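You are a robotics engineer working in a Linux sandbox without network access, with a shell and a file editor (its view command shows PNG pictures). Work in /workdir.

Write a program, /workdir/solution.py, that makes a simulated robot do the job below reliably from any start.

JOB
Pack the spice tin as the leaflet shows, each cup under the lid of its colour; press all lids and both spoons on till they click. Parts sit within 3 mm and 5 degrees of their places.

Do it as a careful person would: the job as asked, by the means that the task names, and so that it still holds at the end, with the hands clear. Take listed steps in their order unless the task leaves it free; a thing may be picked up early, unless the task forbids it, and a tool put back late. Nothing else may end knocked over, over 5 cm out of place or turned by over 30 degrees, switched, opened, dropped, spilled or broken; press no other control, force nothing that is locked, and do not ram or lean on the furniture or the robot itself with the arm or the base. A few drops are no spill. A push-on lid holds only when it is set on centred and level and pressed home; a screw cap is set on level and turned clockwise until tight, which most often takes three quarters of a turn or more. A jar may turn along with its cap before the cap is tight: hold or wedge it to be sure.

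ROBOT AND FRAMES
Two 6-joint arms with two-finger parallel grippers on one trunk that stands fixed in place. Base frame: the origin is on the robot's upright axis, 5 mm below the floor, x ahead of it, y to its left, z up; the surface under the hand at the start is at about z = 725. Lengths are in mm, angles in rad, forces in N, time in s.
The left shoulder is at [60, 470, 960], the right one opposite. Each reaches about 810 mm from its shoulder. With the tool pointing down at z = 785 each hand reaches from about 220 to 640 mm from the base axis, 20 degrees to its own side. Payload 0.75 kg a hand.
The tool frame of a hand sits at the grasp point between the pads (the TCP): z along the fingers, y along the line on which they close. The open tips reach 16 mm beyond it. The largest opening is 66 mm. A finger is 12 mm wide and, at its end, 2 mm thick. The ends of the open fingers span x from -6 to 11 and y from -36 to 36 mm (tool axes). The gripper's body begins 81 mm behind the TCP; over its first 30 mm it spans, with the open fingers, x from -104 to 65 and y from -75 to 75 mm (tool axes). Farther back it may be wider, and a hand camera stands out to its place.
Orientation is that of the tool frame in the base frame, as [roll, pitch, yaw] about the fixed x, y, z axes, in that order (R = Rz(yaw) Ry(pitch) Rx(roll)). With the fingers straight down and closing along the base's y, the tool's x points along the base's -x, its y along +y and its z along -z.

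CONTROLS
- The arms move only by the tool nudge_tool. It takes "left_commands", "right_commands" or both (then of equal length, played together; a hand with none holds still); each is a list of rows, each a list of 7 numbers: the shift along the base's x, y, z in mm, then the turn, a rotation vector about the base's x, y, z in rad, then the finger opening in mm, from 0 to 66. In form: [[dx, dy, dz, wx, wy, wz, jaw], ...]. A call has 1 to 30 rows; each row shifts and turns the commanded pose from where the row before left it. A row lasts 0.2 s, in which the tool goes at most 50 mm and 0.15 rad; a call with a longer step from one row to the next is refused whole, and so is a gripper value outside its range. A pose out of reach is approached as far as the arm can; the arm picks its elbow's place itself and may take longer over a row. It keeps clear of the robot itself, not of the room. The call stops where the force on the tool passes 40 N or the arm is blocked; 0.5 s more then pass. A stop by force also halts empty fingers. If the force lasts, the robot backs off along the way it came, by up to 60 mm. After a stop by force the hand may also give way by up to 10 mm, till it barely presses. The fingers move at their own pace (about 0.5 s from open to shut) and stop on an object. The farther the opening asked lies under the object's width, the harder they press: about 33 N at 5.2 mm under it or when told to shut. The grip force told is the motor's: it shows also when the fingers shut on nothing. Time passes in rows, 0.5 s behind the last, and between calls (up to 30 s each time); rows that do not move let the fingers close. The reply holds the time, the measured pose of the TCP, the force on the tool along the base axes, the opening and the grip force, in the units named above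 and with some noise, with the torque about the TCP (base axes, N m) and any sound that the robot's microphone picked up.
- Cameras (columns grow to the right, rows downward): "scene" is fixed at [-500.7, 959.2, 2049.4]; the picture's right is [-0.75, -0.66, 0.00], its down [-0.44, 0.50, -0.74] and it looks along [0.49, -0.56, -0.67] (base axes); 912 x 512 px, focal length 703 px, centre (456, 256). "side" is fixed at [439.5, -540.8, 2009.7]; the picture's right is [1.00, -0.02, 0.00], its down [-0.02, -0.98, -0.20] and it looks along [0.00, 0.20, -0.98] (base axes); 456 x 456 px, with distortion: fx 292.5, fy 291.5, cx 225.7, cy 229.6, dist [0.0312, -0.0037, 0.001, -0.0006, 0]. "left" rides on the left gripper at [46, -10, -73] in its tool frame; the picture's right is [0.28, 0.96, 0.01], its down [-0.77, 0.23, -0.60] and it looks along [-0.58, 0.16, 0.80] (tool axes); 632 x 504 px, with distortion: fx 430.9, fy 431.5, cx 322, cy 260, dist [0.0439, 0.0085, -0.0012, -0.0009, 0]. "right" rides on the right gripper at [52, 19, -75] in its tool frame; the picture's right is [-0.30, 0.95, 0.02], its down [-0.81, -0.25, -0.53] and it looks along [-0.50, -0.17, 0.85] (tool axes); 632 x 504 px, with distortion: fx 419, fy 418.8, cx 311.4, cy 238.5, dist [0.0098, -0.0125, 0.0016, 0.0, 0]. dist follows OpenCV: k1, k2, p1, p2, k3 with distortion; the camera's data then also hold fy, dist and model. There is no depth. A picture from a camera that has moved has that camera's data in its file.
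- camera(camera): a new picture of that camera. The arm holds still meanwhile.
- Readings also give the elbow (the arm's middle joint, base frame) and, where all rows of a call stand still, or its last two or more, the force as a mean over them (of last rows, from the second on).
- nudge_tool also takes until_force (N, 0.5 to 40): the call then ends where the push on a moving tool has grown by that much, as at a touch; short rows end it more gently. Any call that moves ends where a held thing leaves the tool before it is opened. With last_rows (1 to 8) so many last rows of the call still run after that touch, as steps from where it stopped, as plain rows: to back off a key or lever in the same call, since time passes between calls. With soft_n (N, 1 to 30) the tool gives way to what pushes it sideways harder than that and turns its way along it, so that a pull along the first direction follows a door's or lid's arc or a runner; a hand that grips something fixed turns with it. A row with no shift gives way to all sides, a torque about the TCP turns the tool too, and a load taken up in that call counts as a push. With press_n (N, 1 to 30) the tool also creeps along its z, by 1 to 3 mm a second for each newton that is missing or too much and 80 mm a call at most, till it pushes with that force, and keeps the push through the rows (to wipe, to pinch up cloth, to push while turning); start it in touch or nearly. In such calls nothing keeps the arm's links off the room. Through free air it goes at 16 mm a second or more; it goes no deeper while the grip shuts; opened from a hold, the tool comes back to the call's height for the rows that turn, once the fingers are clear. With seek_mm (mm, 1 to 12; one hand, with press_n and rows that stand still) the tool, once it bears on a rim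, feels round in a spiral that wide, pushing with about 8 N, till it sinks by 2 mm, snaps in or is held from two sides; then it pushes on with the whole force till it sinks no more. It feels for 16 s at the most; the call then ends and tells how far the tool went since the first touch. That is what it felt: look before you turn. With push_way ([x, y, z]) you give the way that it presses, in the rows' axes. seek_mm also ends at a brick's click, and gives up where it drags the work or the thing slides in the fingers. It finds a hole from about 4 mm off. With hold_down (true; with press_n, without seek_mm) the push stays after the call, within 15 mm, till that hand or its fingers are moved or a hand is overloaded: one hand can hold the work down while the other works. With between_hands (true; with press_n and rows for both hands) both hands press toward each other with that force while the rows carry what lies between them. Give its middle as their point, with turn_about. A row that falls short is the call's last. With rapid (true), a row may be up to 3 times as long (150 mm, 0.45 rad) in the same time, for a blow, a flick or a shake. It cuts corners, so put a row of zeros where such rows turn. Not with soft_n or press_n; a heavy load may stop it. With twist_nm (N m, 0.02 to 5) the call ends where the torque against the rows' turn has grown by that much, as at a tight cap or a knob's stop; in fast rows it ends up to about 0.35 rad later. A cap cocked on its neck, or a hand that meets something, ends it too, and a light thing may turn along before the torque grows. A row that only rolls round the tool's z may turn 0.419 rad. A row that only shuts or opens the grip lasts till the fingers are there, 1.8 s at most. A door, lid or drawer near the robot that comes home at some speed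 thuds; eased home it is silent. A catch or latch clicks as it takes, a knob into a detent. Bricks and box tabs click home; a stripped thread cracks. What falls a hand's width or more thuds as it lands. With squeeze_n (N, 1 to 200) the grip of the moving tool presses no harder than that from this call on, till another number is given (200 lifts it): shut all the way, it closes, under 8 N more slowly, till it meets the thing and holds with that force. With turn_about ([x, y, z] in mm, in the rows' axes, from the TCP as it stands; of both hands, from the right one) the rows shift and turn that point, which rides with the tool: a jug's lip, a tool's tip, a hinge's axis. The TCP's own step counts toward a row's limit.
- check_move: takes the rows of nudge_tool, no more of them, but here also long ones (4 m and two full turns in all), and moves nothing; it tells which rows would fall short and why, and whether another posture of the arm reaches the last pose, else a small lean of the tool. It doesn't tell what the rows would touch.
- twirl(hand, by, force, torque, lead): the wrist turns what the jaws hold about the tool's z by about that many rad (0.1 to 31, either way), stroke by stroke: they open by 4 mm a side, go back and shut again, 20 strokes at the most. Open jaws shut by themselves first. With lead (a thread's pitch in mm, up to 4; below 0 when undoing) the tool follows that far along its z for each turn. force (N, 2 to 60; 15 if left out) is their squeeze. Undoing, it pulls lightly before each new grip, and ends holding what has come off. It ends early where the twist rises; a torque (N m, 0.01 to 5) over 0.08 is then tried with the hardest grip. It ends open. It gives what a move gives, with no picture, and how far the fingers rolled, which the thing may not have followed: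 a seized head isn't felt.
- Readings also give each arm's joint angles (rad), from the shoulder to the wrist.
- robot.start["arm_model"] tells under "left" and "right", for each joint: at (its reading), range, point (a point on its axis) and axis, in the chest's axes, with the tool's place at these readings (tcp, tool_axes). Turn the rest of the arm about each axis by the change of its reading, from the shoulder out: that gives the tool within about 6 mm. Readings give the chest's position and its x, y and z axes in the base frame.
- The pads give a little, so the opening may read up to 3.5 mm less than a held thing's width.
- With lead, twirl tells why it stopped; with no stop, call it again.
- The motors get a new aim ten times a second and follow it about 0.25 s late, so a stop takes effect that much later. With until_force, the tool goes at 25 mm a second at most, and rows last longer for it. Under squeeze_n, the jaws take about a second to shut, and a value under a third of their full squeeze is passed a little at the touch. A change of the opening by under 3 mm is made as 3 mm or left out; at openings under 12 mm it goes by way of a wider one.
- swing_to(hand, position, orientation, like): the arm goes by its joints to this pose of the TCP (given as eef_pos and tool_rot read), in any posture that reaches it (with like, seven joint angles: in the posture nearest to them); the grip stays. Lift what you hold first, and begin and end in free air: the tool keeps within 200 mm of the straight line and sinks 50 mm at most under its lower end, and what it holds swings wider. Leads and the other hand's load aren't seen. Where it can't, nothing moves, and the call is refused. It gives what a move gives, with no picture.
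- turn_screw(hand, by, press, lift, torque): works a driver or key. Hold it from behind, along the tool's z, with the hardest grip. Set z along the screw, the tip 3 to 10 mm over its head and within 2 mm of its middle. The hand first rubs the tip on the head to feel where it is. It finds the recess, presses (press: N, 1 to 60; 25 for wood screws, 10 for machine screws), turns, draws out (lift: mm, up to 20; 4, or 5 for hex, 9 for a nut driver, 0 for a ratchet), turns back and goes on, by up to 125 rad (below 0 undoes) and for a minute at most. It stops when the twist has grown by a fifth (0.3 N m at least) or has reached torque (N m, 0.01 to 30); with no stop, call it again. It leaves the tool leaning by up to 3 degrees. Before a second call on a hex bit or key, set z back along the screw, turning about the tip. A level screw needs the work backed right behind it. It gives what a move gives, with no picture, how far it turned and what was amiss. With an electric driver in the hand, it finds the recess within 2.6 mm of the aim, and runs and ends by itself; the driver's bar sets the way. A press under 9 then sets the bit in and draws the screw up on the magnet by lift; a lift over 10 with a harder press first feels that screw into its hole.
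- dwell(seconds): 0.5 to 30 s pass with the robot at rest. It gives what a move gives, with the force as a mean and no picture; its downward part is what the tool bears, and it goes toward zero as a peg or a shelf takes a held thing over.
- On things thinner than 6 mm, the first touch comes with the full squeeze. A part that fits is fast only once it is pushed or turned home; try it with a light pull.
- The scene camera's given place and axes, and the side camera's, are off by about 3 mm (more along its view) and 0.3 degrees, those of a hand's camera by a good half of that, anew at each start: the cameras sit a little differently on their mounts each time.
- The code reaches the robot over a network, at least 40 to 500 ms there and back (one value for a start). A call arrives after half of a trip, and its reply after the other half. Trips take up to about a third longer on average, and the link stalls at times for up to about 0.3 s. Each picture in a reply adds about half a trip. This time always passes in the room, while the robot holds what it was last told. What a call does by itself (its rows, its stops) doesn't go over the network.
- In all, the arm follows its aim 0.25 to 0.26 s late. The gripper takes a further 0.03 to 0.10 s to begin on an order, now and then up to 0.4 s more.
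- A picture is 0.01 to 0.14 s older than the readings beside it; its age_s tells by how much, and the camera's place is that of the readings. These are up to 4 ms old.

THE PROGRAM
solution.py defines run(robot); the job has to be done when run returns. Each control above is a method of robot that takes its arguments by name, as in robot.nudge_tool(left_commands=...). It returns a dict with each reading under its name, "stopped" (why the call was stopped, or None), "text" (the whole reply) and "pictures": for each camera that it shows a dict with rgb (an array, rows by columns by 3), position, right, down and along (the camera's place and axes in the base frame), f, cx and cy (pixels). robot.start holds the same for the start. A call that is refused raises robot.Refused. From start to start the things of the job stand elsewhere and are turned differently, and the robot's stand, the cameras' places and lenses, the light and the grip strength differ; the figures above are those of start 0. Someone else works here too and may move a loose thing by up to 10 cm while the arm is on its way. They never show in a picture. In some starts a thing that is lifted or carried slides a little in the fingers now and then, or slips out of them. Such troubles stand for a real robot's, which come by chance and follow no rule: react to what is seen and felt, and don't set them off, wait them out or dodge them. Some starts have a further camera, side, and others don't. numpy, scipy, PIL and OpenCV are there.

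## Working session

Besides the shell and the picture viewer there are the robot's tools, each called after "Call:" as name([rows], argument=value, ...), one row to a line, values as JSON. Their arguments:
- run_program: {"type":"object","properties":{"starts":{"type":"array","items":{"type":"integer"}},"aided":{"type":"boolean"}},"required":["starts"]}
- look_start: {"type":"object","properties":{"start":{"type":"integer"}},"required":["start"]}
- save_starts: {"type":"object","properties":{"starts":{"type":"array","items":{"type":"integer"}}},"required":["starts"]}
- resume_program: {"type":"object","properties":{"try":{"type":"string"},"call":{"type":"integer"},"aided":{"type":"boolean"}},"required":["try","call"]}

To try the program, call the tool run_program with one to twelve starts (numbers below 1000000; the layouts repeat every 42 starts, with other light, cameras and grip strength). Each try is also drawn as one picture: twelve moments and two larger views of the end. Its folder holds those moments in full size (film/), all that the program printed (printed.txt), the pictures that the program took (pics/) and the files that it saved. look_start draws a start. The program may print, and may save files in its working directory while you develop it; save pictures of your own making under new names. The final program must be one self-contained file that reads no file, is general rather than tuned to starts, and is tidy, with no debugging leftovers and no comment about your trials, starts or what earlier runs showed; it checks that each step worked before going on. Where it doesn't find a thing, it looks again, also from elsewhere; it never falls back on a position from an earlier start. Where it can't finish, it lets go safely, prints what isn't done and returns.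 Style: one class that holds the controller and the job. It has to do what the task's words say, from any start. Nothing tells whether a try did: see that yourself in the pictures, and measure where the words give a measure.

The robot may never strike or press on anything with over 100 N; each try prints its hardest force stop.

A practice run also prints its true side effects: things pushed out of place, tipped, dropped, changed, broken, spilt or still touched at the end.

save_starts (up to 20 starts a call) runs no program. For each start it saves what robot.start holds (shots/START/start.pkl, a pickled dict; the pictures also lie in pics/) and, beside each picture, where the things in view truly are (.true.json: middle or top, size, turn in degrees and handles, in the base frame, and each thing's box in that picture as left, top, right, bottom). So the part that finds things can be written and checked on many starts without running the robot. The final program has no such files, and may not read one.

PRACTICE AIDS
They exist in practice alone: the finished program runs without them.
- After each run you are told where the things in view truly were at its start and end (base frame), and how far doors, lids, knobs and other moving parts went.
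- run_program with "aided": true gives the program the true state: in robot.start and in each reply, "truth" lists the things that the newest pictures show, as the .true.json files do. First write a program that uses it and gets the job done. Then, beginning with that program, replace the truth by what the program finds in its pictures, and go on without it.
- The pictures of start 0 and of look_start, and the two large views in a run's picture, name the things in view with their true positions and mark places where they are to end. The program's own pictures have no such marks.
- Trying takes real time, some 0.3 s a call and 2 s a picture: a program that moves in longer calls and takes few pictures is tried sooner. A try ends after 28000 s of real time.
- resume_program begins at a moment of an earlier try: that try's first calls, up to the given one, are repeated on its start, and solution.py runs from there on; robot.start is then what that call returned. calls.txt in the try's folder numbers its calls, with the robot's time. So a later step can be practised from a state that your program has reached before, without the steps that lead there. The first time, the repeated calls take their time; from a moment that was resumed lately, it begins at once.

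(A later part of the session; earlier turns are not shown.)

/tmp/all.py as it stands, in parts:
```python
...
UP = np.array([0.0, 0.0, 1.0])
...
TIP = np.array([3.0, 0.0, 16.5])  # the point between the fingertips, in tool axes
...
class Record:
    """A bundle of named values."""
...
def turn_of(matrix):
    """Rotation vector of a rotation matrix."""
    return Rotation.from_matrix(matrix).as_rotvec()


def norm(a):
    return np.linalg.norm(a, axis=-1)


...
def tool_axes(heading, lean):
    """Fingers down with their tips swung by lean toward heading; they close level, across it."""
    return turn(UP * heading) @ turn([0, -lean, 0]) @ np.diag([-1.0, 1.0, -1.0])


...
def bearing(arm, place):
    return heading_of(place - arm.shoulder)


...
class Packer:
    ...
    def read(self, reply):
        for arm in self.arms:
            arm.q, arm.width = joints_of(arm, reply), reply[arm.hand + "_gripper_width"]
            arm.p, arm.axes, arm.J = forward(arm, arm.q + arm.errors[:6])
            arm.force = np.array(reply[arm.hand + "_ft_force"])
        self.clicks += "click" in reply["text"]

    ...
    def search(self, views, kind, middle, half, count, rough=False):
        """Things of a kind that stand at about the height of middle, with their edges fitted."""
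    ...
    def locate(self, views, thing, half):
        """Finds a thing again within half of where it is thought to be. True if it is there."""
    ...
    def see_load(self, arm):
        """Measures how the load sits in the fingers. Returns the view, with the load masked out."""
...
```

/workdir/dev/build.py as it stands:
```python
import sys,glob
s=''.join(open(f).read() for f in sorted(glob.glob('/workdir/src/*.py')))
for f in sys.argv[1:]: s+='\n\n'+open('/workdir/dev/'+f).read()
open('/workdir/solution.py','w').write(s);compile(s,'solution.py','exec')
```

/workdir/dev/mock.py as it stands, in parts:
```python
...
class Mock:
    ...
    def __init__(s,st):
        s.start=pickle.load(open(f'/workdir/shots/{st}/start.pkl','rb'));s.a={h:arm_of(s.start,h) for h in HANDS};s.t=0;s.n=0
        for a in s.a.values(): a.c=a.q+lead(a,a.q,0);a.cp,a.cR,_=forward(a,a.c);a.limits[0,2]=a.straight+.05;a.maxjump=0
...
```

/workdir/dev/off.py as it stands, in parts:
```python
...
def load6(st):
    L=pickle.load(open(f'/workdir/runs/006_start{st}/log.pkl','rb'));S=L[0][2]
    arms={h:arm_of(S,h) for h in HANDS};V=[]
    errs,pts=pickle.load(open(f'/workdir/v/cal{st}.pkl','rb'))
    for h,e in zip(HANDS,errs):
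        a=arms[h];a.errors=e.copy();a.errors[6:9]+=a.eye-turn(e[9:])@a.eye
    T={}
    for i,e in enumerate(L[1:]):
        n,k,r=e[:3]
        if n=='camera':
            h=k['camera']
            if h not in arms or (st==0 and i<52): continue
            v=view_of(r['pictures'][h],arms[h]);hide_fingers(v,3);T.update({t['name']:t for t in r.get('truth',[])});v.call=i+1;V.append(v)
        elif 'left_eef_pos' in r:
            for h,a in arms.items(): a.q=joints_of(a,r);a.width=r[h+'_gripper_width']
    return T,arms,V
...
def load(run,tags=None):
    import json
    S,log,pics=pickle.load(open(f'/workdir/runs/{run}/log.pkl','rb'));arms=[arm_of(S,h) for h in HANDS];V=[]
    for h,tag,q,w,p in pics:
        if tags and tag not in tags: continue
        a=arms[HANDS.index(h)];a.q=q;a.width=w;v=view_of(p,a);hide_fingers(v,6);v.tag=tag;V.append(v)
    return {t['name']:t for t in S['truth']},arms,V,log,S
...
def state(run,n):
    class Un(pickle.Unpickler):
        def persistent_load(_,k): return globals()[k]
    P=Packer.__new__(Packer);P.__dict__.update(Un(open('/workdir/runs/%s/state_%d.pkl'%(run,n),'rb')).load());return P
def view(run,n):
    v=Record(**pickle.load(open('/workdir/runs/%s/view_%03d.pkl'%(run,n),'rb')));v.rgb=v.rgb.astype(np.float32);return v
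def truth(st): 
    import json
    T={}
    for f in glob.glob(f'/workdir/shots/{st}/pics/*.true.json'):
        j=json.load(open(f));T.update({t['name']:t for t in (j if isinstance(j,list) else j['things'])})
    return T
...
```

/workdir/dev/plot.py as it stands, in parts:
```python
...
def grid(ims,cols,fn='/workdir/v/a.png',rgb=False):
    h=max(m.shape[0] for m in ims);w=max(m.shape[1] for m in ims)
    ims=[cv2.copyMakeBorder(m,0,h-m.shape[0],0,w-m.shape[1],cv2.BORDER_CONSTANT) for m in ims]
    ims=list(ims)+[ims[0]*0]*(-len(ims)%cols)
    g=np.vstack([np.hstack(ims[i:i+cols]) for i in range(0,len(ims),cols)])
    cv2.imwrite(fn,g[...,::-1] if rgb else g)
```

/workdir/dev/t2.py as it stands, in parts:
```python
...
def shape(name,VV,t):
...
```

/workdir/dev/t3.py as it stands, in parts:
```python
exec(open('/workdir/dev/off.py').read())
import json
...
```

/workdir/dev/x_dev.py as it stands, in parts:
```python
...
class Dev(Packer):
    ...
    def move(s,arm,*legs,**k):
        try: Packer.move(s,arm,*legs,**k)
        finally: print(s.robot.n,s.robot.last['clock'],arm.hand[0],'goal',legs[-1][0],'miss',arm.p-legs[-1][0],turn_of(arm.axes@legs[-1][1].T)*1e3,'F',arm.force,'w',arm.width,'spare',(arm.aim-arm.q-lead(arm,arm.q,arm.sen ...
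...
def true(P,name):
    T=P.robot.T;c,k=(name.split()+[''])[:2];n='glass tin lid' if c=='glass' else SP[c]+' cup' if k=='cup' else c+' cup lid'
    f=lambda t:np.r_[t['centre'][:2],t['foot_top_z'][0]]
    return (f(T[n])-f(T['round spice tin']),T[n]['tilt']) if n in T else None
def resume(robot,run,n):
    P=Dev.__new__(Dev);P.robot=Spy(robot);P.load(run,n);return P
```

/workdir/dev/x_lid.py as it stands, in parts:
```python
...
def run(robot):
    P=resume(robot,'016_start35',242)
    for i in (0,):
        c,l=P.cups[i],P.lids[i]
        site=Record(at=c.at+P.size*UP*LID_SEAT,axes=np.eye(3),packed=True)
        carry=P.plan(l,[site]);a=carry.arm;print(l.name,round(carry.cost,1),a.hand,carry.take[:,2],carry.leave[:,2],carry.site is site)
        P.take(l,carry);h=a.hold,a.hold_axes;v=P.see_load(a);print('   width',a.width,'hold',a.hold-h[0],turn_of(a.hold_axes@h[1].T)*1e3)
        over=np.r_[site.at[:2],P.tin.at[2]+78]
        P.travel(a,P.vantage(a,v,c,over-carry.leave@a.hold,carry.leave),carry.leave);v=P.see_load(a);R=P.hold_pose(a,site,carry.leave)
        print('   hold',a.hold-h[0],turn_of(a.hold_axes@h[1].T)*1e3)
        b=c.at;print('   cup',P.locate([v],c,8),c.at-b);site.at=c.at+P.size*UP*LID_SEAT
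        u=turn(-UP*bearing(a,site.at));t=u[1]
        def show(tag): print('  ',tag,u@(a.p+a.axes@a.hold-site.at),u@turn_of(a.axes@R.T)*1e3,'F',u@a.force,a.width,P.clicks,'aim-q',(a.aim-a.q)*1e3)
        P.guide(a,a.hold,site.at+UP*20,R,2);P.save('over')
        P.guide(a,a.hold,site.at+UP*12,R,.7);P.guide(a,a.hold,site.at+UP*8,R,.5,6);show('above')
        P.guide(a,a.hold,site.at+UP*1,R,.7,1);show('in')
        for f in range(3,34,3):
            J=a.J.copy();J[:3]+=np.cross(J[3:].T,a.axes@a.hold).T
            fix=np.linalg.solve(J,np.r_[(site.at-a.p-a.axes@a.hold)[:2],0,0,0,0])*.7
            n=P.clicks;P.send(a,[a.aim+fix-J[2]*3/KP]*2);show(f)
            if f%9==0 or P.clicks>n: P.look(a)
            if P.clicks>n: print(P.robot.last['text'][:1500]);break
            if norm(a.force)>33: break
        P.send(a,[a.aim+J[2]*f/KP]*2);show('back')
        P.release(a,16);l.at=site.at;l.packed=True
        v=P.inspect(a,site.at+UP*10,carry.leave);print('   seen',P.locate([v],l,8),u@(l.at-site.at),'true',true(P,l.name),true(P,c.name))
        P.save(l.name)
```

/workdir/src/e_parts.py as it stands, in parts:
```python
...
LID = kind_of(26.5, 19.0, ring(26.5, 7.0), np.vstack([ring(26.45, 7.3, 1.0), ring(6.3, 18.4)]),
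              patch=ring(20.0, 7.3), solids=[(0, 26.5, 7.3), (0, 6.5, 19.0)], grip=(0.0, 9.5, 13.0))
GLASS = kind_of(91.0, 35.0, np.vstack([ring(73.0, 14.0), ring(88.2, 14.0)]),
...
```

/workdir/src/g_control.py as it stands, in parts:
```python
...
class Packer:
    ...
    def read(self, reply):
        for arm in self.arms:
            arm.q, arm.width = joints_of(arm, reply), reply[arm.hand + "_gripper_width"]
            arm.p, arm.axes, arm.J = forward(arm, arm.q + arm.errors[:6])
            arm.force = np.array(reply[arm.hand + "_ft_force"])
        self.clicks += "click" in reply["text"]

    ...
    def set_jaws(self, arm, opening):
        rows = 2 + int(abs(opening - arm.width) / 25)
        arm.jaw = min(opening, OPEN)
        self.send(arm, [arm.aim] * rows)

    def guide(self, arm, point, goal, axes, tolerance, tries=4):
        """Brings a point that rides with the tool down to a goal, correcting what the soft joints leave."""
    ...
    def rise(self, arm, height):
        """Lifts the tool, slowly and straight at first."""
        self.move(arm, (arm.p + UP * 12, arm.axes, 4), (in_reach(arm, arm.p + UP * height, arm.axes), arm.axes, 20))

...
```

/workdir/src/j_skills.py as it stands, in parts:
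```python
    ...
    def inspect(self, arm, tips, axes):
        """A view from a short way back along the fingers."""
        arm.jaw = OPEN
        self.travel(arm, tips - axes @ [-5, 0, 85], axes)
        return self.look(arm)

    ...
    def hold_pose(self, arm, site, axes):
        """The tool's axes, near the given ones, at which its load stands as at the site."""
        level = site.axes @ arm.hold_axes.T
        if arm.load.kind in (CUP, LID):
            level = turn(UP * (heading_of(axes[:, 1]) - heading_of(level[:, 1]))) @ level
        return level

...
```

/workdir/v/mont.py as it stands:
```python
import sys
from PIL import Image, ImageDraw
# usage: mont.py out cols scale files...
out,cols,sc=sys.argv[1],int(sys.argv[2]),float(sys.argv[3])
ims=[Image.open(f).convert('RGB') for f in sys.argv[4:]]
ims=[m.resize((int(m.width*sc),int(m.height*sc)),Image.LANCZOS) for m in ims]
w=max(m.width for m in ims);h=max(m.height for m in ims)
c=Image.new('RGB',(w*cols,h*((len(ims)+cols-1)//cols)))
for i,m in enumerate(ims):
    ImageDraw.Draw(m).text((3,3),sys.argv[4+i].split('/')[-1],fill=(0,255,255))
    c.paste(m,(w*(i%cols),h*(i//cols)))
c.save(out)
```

```bash
cd /workdir && cat runs/022_start35/trace.txt | cut -c1-200;  python v/mont.py v/a.png 3 0.8 runs/022_start35/fit_*.jpg $(ls runs/022_start35/pics/*.png | tail -2 | head -1)
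```

```text
244 454.0 r goal [ 330.1 -339.5 1085. ] miss [-1.3  0.5  0.4] [-3.8 -2.7  5.5] F [13.4  6.6  6.5] w 65.8 spare [-6.4  3.7 -2.3  2.4 -0.4 -0.6]
245 460.6 l goal [302.6 411.9 820.6] miss [ 0.8 -1.6  0. ] [-1.5 -2.6 -0.6] F [ 1.1 -0.9  6.7] w 66.1 spare [-4.4 -1.8  2.8 -0.3  1.4 -4.1]
247 462.7 l goal [310.  430.1 777.6] miss [-1.   1.3  0.2] [-4.7  2.1  3.2] F [ 3.5 -1.1  6.1] w 22.1 spare [  4.6   2.4  -1.2 -10.3   2.8  10.3]
248 464.1 l goal [310.  430.2 769.6] miss [-1.3 -0.5 -0.3] [ 4.1  5.7 -2.4] F [-8.4  3.7  7.2] w 22.1 spare [-0.6  0.4 -0.8 -9.4 -3.6  7.4]
249 465.1 l goal [310.1 430.1 768.8] miss [ 0.3 -0.9 -0.1] [-0.5 -0.9 -0.1] F [-7.9  1.9  5.4] w 22.1 spare [-3.6 -0.7  0.5 -9.5 -3.3  4.4]
250 466.9 l goal [310.1 430.1 755.3] miss [0.8 0.5 0.2] [ -4.2 -10.1  -4. ] F [ 3.6 -1.   6.7] w 22.1 spare [ 0.1  2.7 -5.4  5.2 11.  -3.3]
252 470.3 l goal [310.8 430.6 805.2] miss [ 0.  -0.3 -0.6] [-0.5  4.4 10.2] F [ -1.    1.2 -11.4] w 10.9 spare [ 0.  -4.2 -0.8 -2.   0.9 -7.3]
254 476.9 l goal [388.   -6.1 829.7] miss [-0.  -2.4  0.1] [-2.3  0.7 -2.9] F [-3.7  5.   2.5] w 10.9 spare [-1.7 -6.6 12.9 -2.5 -4.7  1.9]
256 479.1 l goal [344.3 -52.5 807.3] miss [-0.4 -0.2 -2. ] [ 2.1 -4.6  4. ] F [-11.2  20.    1.6] w 10.9 spare [-3.9 -7.2  6.7  4.8  0.2 -8. ]
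257 480.5 l goal [344.1 -52.6 799.3] miss [-0.5  0.3 -1.1] [ 0.3  7.2 -2. ] F [ 2.8 -6.1  3.7] w 10.9 spare [-2.1 -9.2  7.7 -2.9 -2.2 -1.6]
258 481.5 l goal [344.3 -52.6 797.7] miss [-0.1 -0.5  1.3] [ 0.7 -0.1 -0.7] F [-11.6  20.5   1.6] w 10.9 spare [-2.8 -9.4 12.8 -2.5 -7.8 -1.7]
259 482.7 l goal [344.3 -52.6 795.3] miss [ 0.6 -0.4  1.6] [-3.2 -2.9 -1. ] F [ 1.6 -4.5  3.5] w 10.9 spare [-2.5 -6.2 11.8 -1.6 -5.6 -0.7]
260 483.8 l goal [344.3 -52.5 795.3] miss [ 0.3  1.4 -1.1] [ 4.6  0.6 -0.1] F [  8.  -15.3  -1.6] w 10.9 spare [-1.5 -6.5  8.4  0.1 -6.5 -0.1]
261 484.8 l goal [344.3 -52.6 793.7] miss [-0.5  0.5 -0.1] [ 1.9 -1.9 -1.1] F [-10.9  21.1   2.1] w 10.9 spare [-2.7 -3.9  3.1  3.  -4.7 -1.2]
262 485.8 l goal [344.2 -52.7 793.3] miss [-0.2 -0.7 -0.3] [ 0.2 -0.   0.7] F [-12.2  20.5   3.1] w 10.9 spare [-3.6 -6.6  7.4  3.5 -6.5 -3.1]
263 486.9 l goal [344.2 -52.7 793.3] miss [-0.  -0.9  1.9] [-6.2 -1.2  0.2] F [ 13.4 -23.9  -5.3] w 10.9 spare [-3.8 -2.1  4.7  1.4 -2.1 -2.8]
264 487.9 l goal [344.2 -52.5 794.7] miss [-0.  -0.5  0.6] [ 1.4  0.4 -1.2] F [ 12.3 -24.8  -4.6] w 10.9 spare [-4.2 -3.9 10.5  1.6 -7.6 -2.1]
265 489.3 l goal [344.2 -52.6 788.3] miss [-0.1  0.8 -0.4] [ 0.5  1.6 -1.7] F [-12.1  17.1   4.7] w 10.9 spare [-3.2 -2.2  5.9 -0.2 -5.5  1.4]
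  ! 267 {'heard': 'snap'}
282 505.1 l goal [344.7 -50.8 819.7] miss [-2.  -1.   2.6] [ 1.1  7.4 -0.5] F [  7.  -10.5  -6.7] w 28.8 spare [ -0.4  -8.9  20.5  -3.  -14.9   1.5]
283 506.7 l goal [333.8 -35.3 853.6] miss [ 1.1 -1.9  2.1] [-0.6 -1.1  0.2] F [ 0.2 -2.2  4. ] w 65.8 spare [ -0.5 -10.   24.5  -2.1 -16.1   0.9]
```

View /workdir/v/a.png

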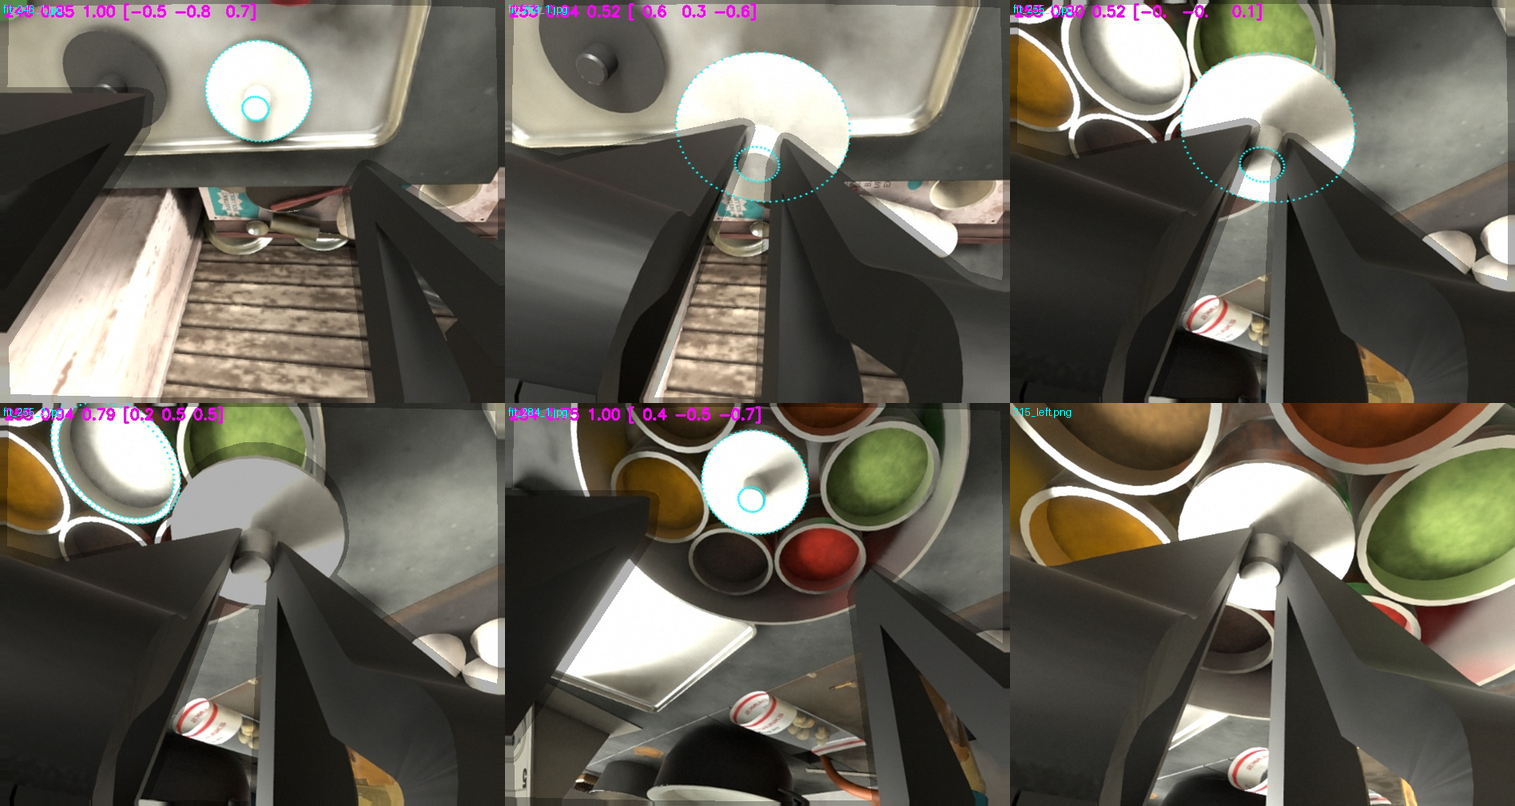

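```bash
cd /workdir && cat > /tmp/t.py <<'E'
exec(open('/workdir/dev/off.py').read())
P=state('016_start35',242);np.set_printoptions(precision=1)
print([ (a.errors*np.repeat([1e3,1e3,1,1e3],3)) for a in P.arms])
for run,n in [('016_start35',242),('018_start35',255)]+[('022_start35',int(f[-7:-4])) for f in sorted(glob.glob('runs/022_start35/view_2[5-9]*'))[1:]]:
    v=view(run,n);out=[]
    for t in [P.tin]+P.cups:
        f=P.search([v],t.kind,t.at,10,1)
        if f: out.append('%s %s %.2f/%.2f'%(t.name[:3],f[0].at-t.at,f[0].support,f[0].seen))
    print(run[:3],n,v.hand,v.q.round(2),*out,sep=' | ')
E
python /tmp/t.py
```

```text
[array([ 47.9,  10.4, -10.1, -96.5, -19.6,   3. ,  -1.3,  -0.9,   1.8,   0.2,   1.8,   0. ]), array([ 17.2,   7.4,  -4.7, -81.6,  29.5, -32.2,  -1.5,   0.7,   2.3,  -1.1,  -1.3,   0.2])]
016 | 242 | right | [ 1.   0.6  1.5  0.2  1.1 -2. ] | tin [-0.5  1.5  0.6] 0.95/0.43 | whi [-1.3  0.6  0.2] 0.95/0.56 | yel [ 1.  -0.1  0. ] 0.99/0.59 | gre [-0.   0.5 -0.2] 0.96/0.48 | ora [3.6 4.  0.2] 0.94/1.00 | bro [ 0.1 -0.   0.2] 0.99/1.00
018 | 255 | left | [1.1 0.9 0.9 0.1 1.1 0.1] | tin [-2.9  4.3  0.6] 0.97/0.27 | yel [-1.5  3.3  0.8] 0.78/0.99 | red [-4.2  2.1 -0. ] 0.72/0.58 | gre [-1.9  3.1  0.2] 0.99/0.66
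022 | 255 | left | [ 0.9  0.8  1.1  0.1  1.  -0.1] | whi [-3.8  3.4  0.5] 0.94/0.84 | yel [-1.7  2.9  0.6] 0.97/0.51 | bla [-4.1  3.6  0.3] 0.95/0.40
022 | 269 | left | [1.1 0.9 1.  0.1 1.  0.1] | yel [-1.4  3.4  0.9] 1.00/0.45 | bla [-3.4  4.2  0.4] 0.98/0.29 | gre [-2.   3.   0.2] 0.98/0.66 | ora [ 1.9  7.  -0.3] 0.93/0.32 | bro [-2.2  3.4  0.7] 1.00/0.41
022 | 273 | left | [1.1 0.9 1.  0.1 1.  0.1] | yel [-1.3  3.2  0.7] 1.00/0.44 | bla [-3.3  4.1  0.3] 0.95/0.29 | gre [-1.8  2.9 -0. ] 0.98/0.66 | ora [ 2.   6.9 -0.4] 1.00/0.32 | bro [-2.1  3.2  0.6] 1.00/0.41
022 | 277 | left | [1.1 0.9 1.  0.1 1.  0.1] | yel [-1.3  3.5  0.6] 1.00/0.41 | bla [-3.4  4.3  0.1] 0.93/0.31 | gre [-1.8  3.1 -0.2] 0.98/0.66 | ora [ 1.9  7.1 -0.5] 1.00/0.35 | bro [-2.1  3.5  0.4] 1.00/0.43
022 | 284 | left | [1.1 0.8 1.1 0.1 1.1 0.1] | tin [-3.1  4.6  0.1] 0.88/0.50 | yel [-2.9  1.6  0.1] 0.95/0.78 | bla [-4.   4.6  0.2] 0.99/1.00 | red [-4.6  2.3 -0.1] 0.96/0.96 | gre [-2.2  3.2 -0.2] 0.94/1.00 | ora [ 1.4  7.3 -0.1] 0.93/0.32 | bro [-4.   3.6  0.3] 0.96/0.40
```

```bash
cd /workdir && sed -i 's/grip=(0.0, 9.5, 13.0)/grip=(0.0, 11.0, 13.0)/' src/e_parts.py && sed -i 's/self.clicks += "click" in reply\["text"\]/self.clicks += any(sound in str(reply.get("heard")) for sound in ("snap", "click"))/' src/g_control.py
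cat > dev/x_in.py <<'E'
def run(robot):
    P=resume(robot,'016_start35',242);a=P.right
    for i,lean in ((6,0.),(4,.45)):
        c=P.cups[i];R=tool_axes(bearing(a,c.at),lean)
        v=P.inspect(a,c.at+UP*31,R);print(P.locate([v],c,10));tips=c.at+UP*31*P.size
        a.jaw=26;P.guide(a,TIP,tips+UP*30,R,2);P.guide(a,TIP,tips+UP*10,R,1.2);print(P.guide(a,TIP,tips,R,1.))
        for w in (35,39,44): P.set_jaws(a,w);print(w,a.width,P.robot.last['right_finger_force'],a.force)
        a.load=c;a.hold_axes=R.T@c.axes;a.hold=a.axes.T@(c.at-a.p)*[1,0,1];h=a.hold,a.hold_axes;home=c.at
        P.rise(a,12)
        def see():
            P.see_load(a);print('   width',a.width,'hold',a.hold-h[0],turn_of(a.hold_axes@h[1].T)*1e3,true(P,c.name))
        see()
        if true(P,c.name)[0][2]<10: P.set_jaws(a,26);P.rise(a,40);a.load=None;continue
        P.rise(a,60);see();p=a.p
        P.move(a,(p+[0,-150,30],R,32),(p,R,32));see()
        R=P.hold_pose(a,Record(axes=np.eye(3)),R)
        print(P.guide(a,a.hold,home+UP*48,R,2),P.guide(a,a.hold,home+UP*40,R,.6,6),P.guide(a,a.hold,home+UP*6,R,1),P.guide(a,a.hold,home,R,.7))
        P.set_jaws(a,26);a.load=None;P.rise(a,35);v=P.inspect(a,home+UP*31,R);c.at=home;c.axes=np.eye(3);print(P.locate([v],c,10),c.at-home,true(P,c.name))
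E
python dev/build.py x_dev.py x_in.py
```

```text
(no output)
```

Call:
resume_program(try="016_start35", call=242, aided=true)

```text
start 35: the program ran to its end; ended at 537 s after 58 calls; force stops 0; side effects: none; picture: runs/023_start35/film.png
truly, at the start (base frame, mm): round spice tin middle [346.0, -61.0, 754.0], turned 167.0 degrees; salt cup middle [428.0, -335.0, 748.0], turned 54.0 degrees; turmeric cup middle [303.0, -365.0, 748.0], turned 18.0 degrees; mustard cup middle [374.0, -386.0, 748.0], turned 109.0 degrees; chilli cup middle [429.0, -222.0, 748.0], turned 92.0 degrees; cardamom cup middle [366.0, -318.0, 748.0], turned 86.0 degrees; masala cup middle [360.0, -224.0, 748.0], turned 10.0 degrees; cumin cup middle [293.0, -292.0, 748.0], turned 163.0 degrees; white cup lid middle [315.0, 426.0, 739.0], turned -94.0 degrees; yellow cup lid middle [417.0, 298.0, 739.0], turned 69.0 degrees; black cup lid middle [387.0, 419.0, 739.0], turned 107.0 degrees; red cup lid middle [299.0, 361.0, 739.0], turned 74.0 degrees; green cup lid middle [429.0, 362.0, 739.0], turned 80.0 degrees; orange cup lid middle [359.0, 348.0, 739.0], turned -54.0 degrees; brown cup lid middle [339.0, 288.0, 739.0], turned 155.0 degrees; glass tin lid middle [388.0, 162.0, 747.0], turned -13.0 degrees
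truly, at the end (base frame, mm): round spice tin middle [344.0, -56.0, 754.0], turned 165.0 degrees; salt cup middle [346.0, -59.0, 748.0], turned 95.0 degrees; turmeric cup middle [315.0, -101.0, 748.0], turned 58.0 degrees; mustard cup middle [367.0, -105.0, 748.0], turned -142.0 degrees; chilli cup middle [398.0, -64.0, 748.0], turned 71.0 degrees; cardamom cup middle [377.0, -15.0, 748.0], turned 92.0 degrees; masala cup middle [324.0, -5.0, 748.0], turned 123.0 degrees; cumin cup middle [294.0, -54.0, 748.0], turned -69.0 degrees; white cup lid middle [315.0, 426.0, 739.0], turned -94.0 degrees; yellow cup lid middle [417.0, 298.0, 739.0], turned 69.0 degrees; black cup lid middle [387.0, 419.0, 739.0], turned 107.0 degrees; red cup lid middle [299.0, 361.0, 739.0], turned 74.0 degrees; green cup lid middle [429.0, 362.0, 739.0], turned 80.0 degrees; orange cup lid middle [359.0, 348.0, 739.0], turned -54.0 degrees; brown cup lid middle [339.0, 288.0, 739.0], turned 155.0 degrees; glass tin lid middle [388.0, 162.0, 747.0], turned -13.0 degrees
True
[-0.5 -0.6  0.6]
35 35.0 0.1 [-1.1 -2.8  4.6]
39 38.6 0.1 [-3.9 -7.1  3.8]
44 39.2 0.0 [ -8.3 -14.7   5.3]
   width 39.2 hold [ 0.1  1.7 -0.5] [-29.6  14.4  -0.1] (array([-52.,   2.,  12.]), 2)
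   width 39.2 hold [ 0.4  1.7 -0.7] [-30.3  19.9  -0. ] (array([-54.,   1.,  70.]), 2)
   width 39.2 hold [ 0.5  1.7 -0.8] [-29.8  21.8  -0. ] (array([-55.,   0.,  67.]), 2)
[-0.5 -0.2 -1.4] [ 0.2 -0.5 -2.1] [-0.2 -0.3  0.6] [ 0.8 -1.   0.6]
True [ 1.2 -0.5  0.1] (array([-48.,   3.,   4.]), 0)
True
[-0.9  0.3 -1.3]
35 31.6 0.0 [ 3.2  2.7 -2. ]
39 32.5 0.1 [ 3.6  3.8 -2.2]
44 34.2 0.1 [ 4.5  3.3 -1.1]
   width 35.0 hold [0.9 1.3 0.3] [-13.9  -5.3   6.7] (array([31., 41., 13.]), 1)
   width 35.0 hold [1.  1.5 0.2] [-16.3  -4.1   7.9] (array([31., 42., 71.]), 1)
   width 35.0 hold [1.1 1.5 0.1] [-17.1  -3.2   8.3] (array([28., 39., 68.]), 1)
[-1.3  1.   0.5] [ 0.3 -0.2 -1.4] [ 0.5 -0.4  0.1] [0.5 0.2 0.4]
True [0.5 0.2 0.3] (array([33., 41.,  4.]), 0)
```

```bash
cd /workdir && cat > /tmp/t.py <<'E'
exec(open('/workdir/dev/off.py').read())
S=np.array([[60,-470],[60,470]]);rows=[]
for st in range(40):
    T=truth(st);d=lambda t:norm(np.array(t['centre'][:2])-S);t=T['round spice tin']
    cups=[d(v)[0] for k,v in T.items() if k.endswith('cup')];lids=[d(v).min() for k,v in T.items() if k.endswith('cup lid')]
    rows.append((int(d(t).min()),st,t['centre'][:2],d(t).round(),'cups',int(min(cups)),int(max(cups)),'lids',int(min(lids)),int(max(lids)),'glass',d(T['glass tin lid']).round(),round(t['size'][0]/173,2)))
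for r in sorted(rows,key=lambda r:r[0]): print(*r)
E
python /tmp/t.py; python v/mont.py v/a.png 4 1 shots/{24,25,23,21,16,10,30,36}/pics/000_side.png
```

```text
430 13 [366.0, -167.0] [431. 707.] cups 349 506 lids 287 424 glass [675. 530.] 1.01
441 36 [436.0, -239.0] [441. 803.] cups 206 371 lids 475 618 glass [626. 640.] 1.0
455 2 [434.0, -210.0] [455. 776.] cups 251 393 lids 495 640 glass [622. 639.] 0.93
472 11 [294.0, -59.0] [473. 578.] cups 303 476 lids 176 313 glass [692. 416.] 1.04
498 0 [425.0, -130.0] [499. 702.] cups 348 519 lids 392 553 glass [703. 563.] 1.0
499 35 [346.0, -61.0] [499. 603.] cups 264 444 lids 258 396 glass [712. 450.] 0.97
501 31 [422.0, -123.0] [501. 695.] cups 298 499 lids 409 555 glass [739. 595.] 1.05
508 32 [394.0, -87.0] [508. 649.] cups 239 437 lids 334 499 glass [718. 528.] 1.06
514 26 [468.0, -157.0] [514. 748.] cups 277 430 lids 470 624 glass [707. 622.] 1.08
516 20 [424.0, -104.0] [516. 680.] cups 270 448 lids 372 531 glass [713. 567.] 0.95
533 22 [501.0, -170.0] [533. 777.] cups 303 461 lids 431 568 glass [690. 621.] 1.06
534 34 [376.0, 39.0] [599. 534.] cups 366 532 lids 222 377 glass [831. 367.] 0.99
541 7 [506.0, -163.0] [541. 774.] cups 289 459 lids 437 576 glass [685. 611.] 1.05
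547 3 [448.0, -84.0] [547. 676.] cups 304 471 lids 281 426 glass [690. 501.] 0.97
547 4 [395.0, 37.0] [608. 547.] cups 339 502 lids 254 401 glass [812. 397.] 0.97
548 14 [505.0, -150.0] [548. 763.] cups 301 459 lids 470 625 glass [705. 616.] 0.98
550 15 [435.0, -67.0] [550. 655.] cups 301 470 lids 226 373 glass [693. 452.] 1.05
554 16 [492.0, -122.0] [555. 733.] cups 293 467 lids 455 591 glass [734. 618.] 0.97
557 39 [395.0, -25.0] [557. 598.] cups 351 516 lids 276 413 glass [756. 462.] 1.05
562 33 [387.0, 12.0] [582. 563.] cups 315 526 lids 220 363 glass [780. 412.] 0.98
567 18 [494.0, -105.0] [567. 720.] cups 318 505 lids 316 457 glass [723. 536.] 1.04
567 29 [457.0, 65.0] [666. 567.] cups 396 562 lids 342 473 glass [891. 489.] 0.98
571 37 [431.0, 35.0] [627. 572.] cups 383 580 lids 332 476 glass [824. 453.] 0.98
572 30 [471.0, 71.0] [679. 573.] cups 474 626 lids 204 355 glass [833. 414.] 0.97
575 17 [422.0, -23.0] [575. 612.] cups 277 446 lids 377 532 glass [767. 509.] 0.98
575 27 [510.0, -111.0] [576. 735.] cups 464 604 lids 427 564 glass [818. 618.] 0.95
581 1 [470.0, -58.0] [581. 668.] cups 363 521 lids 243 394 glass [734. 466.] 1.05
582 6 [496.0, -83.0] [583. 704.] cups 352 507 lids 275 467 glass [699. 503.] 1.05
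584 5 [438.0, 24.0] [622. 585.] cups 340 514 lids 258 392 glass [820. 433.] 0.93
584 21 [503.0, -89.0] [584. 713.] cups 333 516 lids 452 600 glass [818. 580.] 0.94
605 10 [505.0, 59.0] [691. 606.] cups 464 638 lids 386 534 glass [898. 509.] 0.94
606 8 [505.0, -58.0] [606. 691.] cups 440 595 lids 393 540 glass [821. 576.] 0.95
616 19 [481.0, -20.0] [616. 646.] cups 479 617 lids 300 447 glass [798. 504.] 1.03
616 38 [466.0, 6.0] [626. 617.] cups 362 553 lids 391 543 glass [839. 514.] 0.94
618 25 [585.0, -143.0] [619. 807.] cups 478 615 lids 317 495 glass [709. 602.] 1.05
620 28 [487.0, -20.0] [620. 650.] cups 495 634 lids 309 456 glass [815. 494.] 1.02
635 12 [523.0, -34.0] [636. 684.] cups 365 548 lids 413 562 glass [808. 541.] 1.05
639 9 [514.0, -19.0] [640. 667.] cups 465 603 lids 358 481 glass [850. 535.] 0.97
650 24 [583.0, -83.0] [651. 761.] cups 396 598 lids 485 622 glass [819. 610.] 0.93
653 23 [551.0, -38.0] [654. 707.] cups 393 564 lids 414 556 glass [840. 576.] 0.95
```

View /workdir/v/a.png

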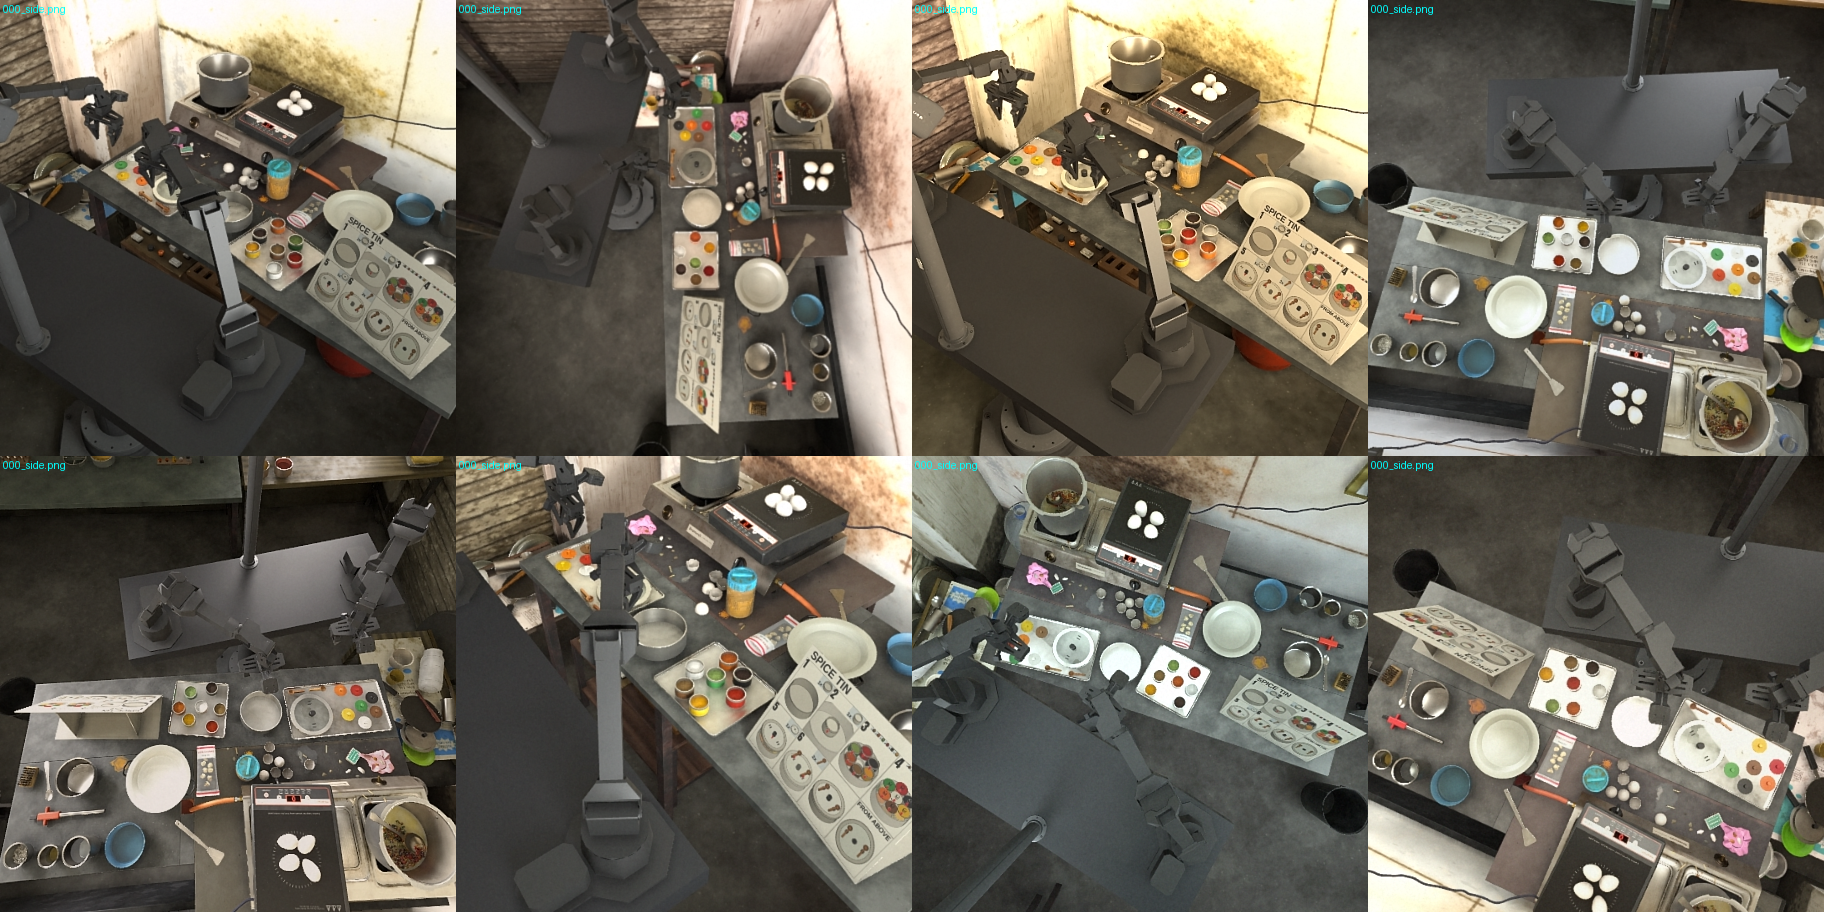

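```bash
cd /workdir && cat > /tmp/t.py <<'E'
exec(open('/workdir/dev/off.py').read())
ref=pickle.load(open('shots/24/start.pkl','rb'))['pictures']['side']['rgb']
k=3;R=cv2.resize(ref,None,fx=k,fy=k,interpolation=cv2.INTER_CUBIC);m=np.zeros(R.shape[:2],np.uint8);cv2.fillConvexPoly(m,np.array([[350,212],[455,275],[455,320],[432,385],[305,302]])*k,1)
s=cv2.SIFT_create(contrastThreshold=.01);k0,d0=s.detectAndCompute(cv2.cvtColor(R,cv2.COLOR_RGB2GRAY),m);out=[]
for st in list(range(40))+[42,47,66]:
    S=pickle.load(open(f'shots/{st}/start.pkl','rb'));best=(0,None)
    for c in ('side','scene','right'):
        if c not in S['pictures']: continue
        I=cv2.resize(S['pictures'][c]['rgb'],None,fx=2,fy=2,interpolation=cv2.INTER_CUBIC);k1,d1=s.detectAndCompute(cv2.cvtColor(I,cv2.COLOR_RGB2GRAY),None)
        g=[a for a,b in cv2.BFMatcher().knnMatch(d0,d1,2) if a.distance<.8*b.distance]
        if len(g)<10: continue
        H,inl=cv2.findHomography(np.float32([k1[a.trainIdx].pt for a in g]),np.float32([k0[a.queryIdx].pt for a in g]),cv2.RANSAC,4)
        if H is not None and inl.sum()>best[0]: best=(inl.sum(),cv2.warpPerspective(I,H,R.shape[1::-1],flags=cv2.INTER_CUBIC)[258*k:335*k,380*k:456*k].copy())
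    if best[0]>25: out.append((best[0],st,best[1]))
out.sort(key=lambda e:-e[0]);print([(int(n),st) for n,st,_ in out])
grid([cv2.putText(im,str(st),(2,18),0,.7,(0,0,255),2) for n,st,im in out[:24]],8,rgb=True)
E
python /tmp/t.py
```

```text
[(832, 24), (343, 3), (342, 4), (334, 10), (327, 13), (321, 23), (302, 6), (298, 20), (267, 14), (244, 1), (238, 26), (236, 42), (205, 39), (204, 66), (203, 38), (196, 28), (182, 11), (175, 2), (169, 33), (166, 12), (156, 31), (146, 35), (143, 19), (135, 47), (133, 21), (132, 25), (132, 36), (130, 22), (122, 5), (113, 29), (108, 34), (104, 32), (103, 27), (102, 18), (98, 9), (98, 30), (93, 7), (88, 15), (50, 8)]/tmp/t.py:15: RuntimeWarning: overflow encountered in scalar negative
  out.sort(key=lambda e:-e[0]);print([(int(n),st) for n,st,_ in out])
```

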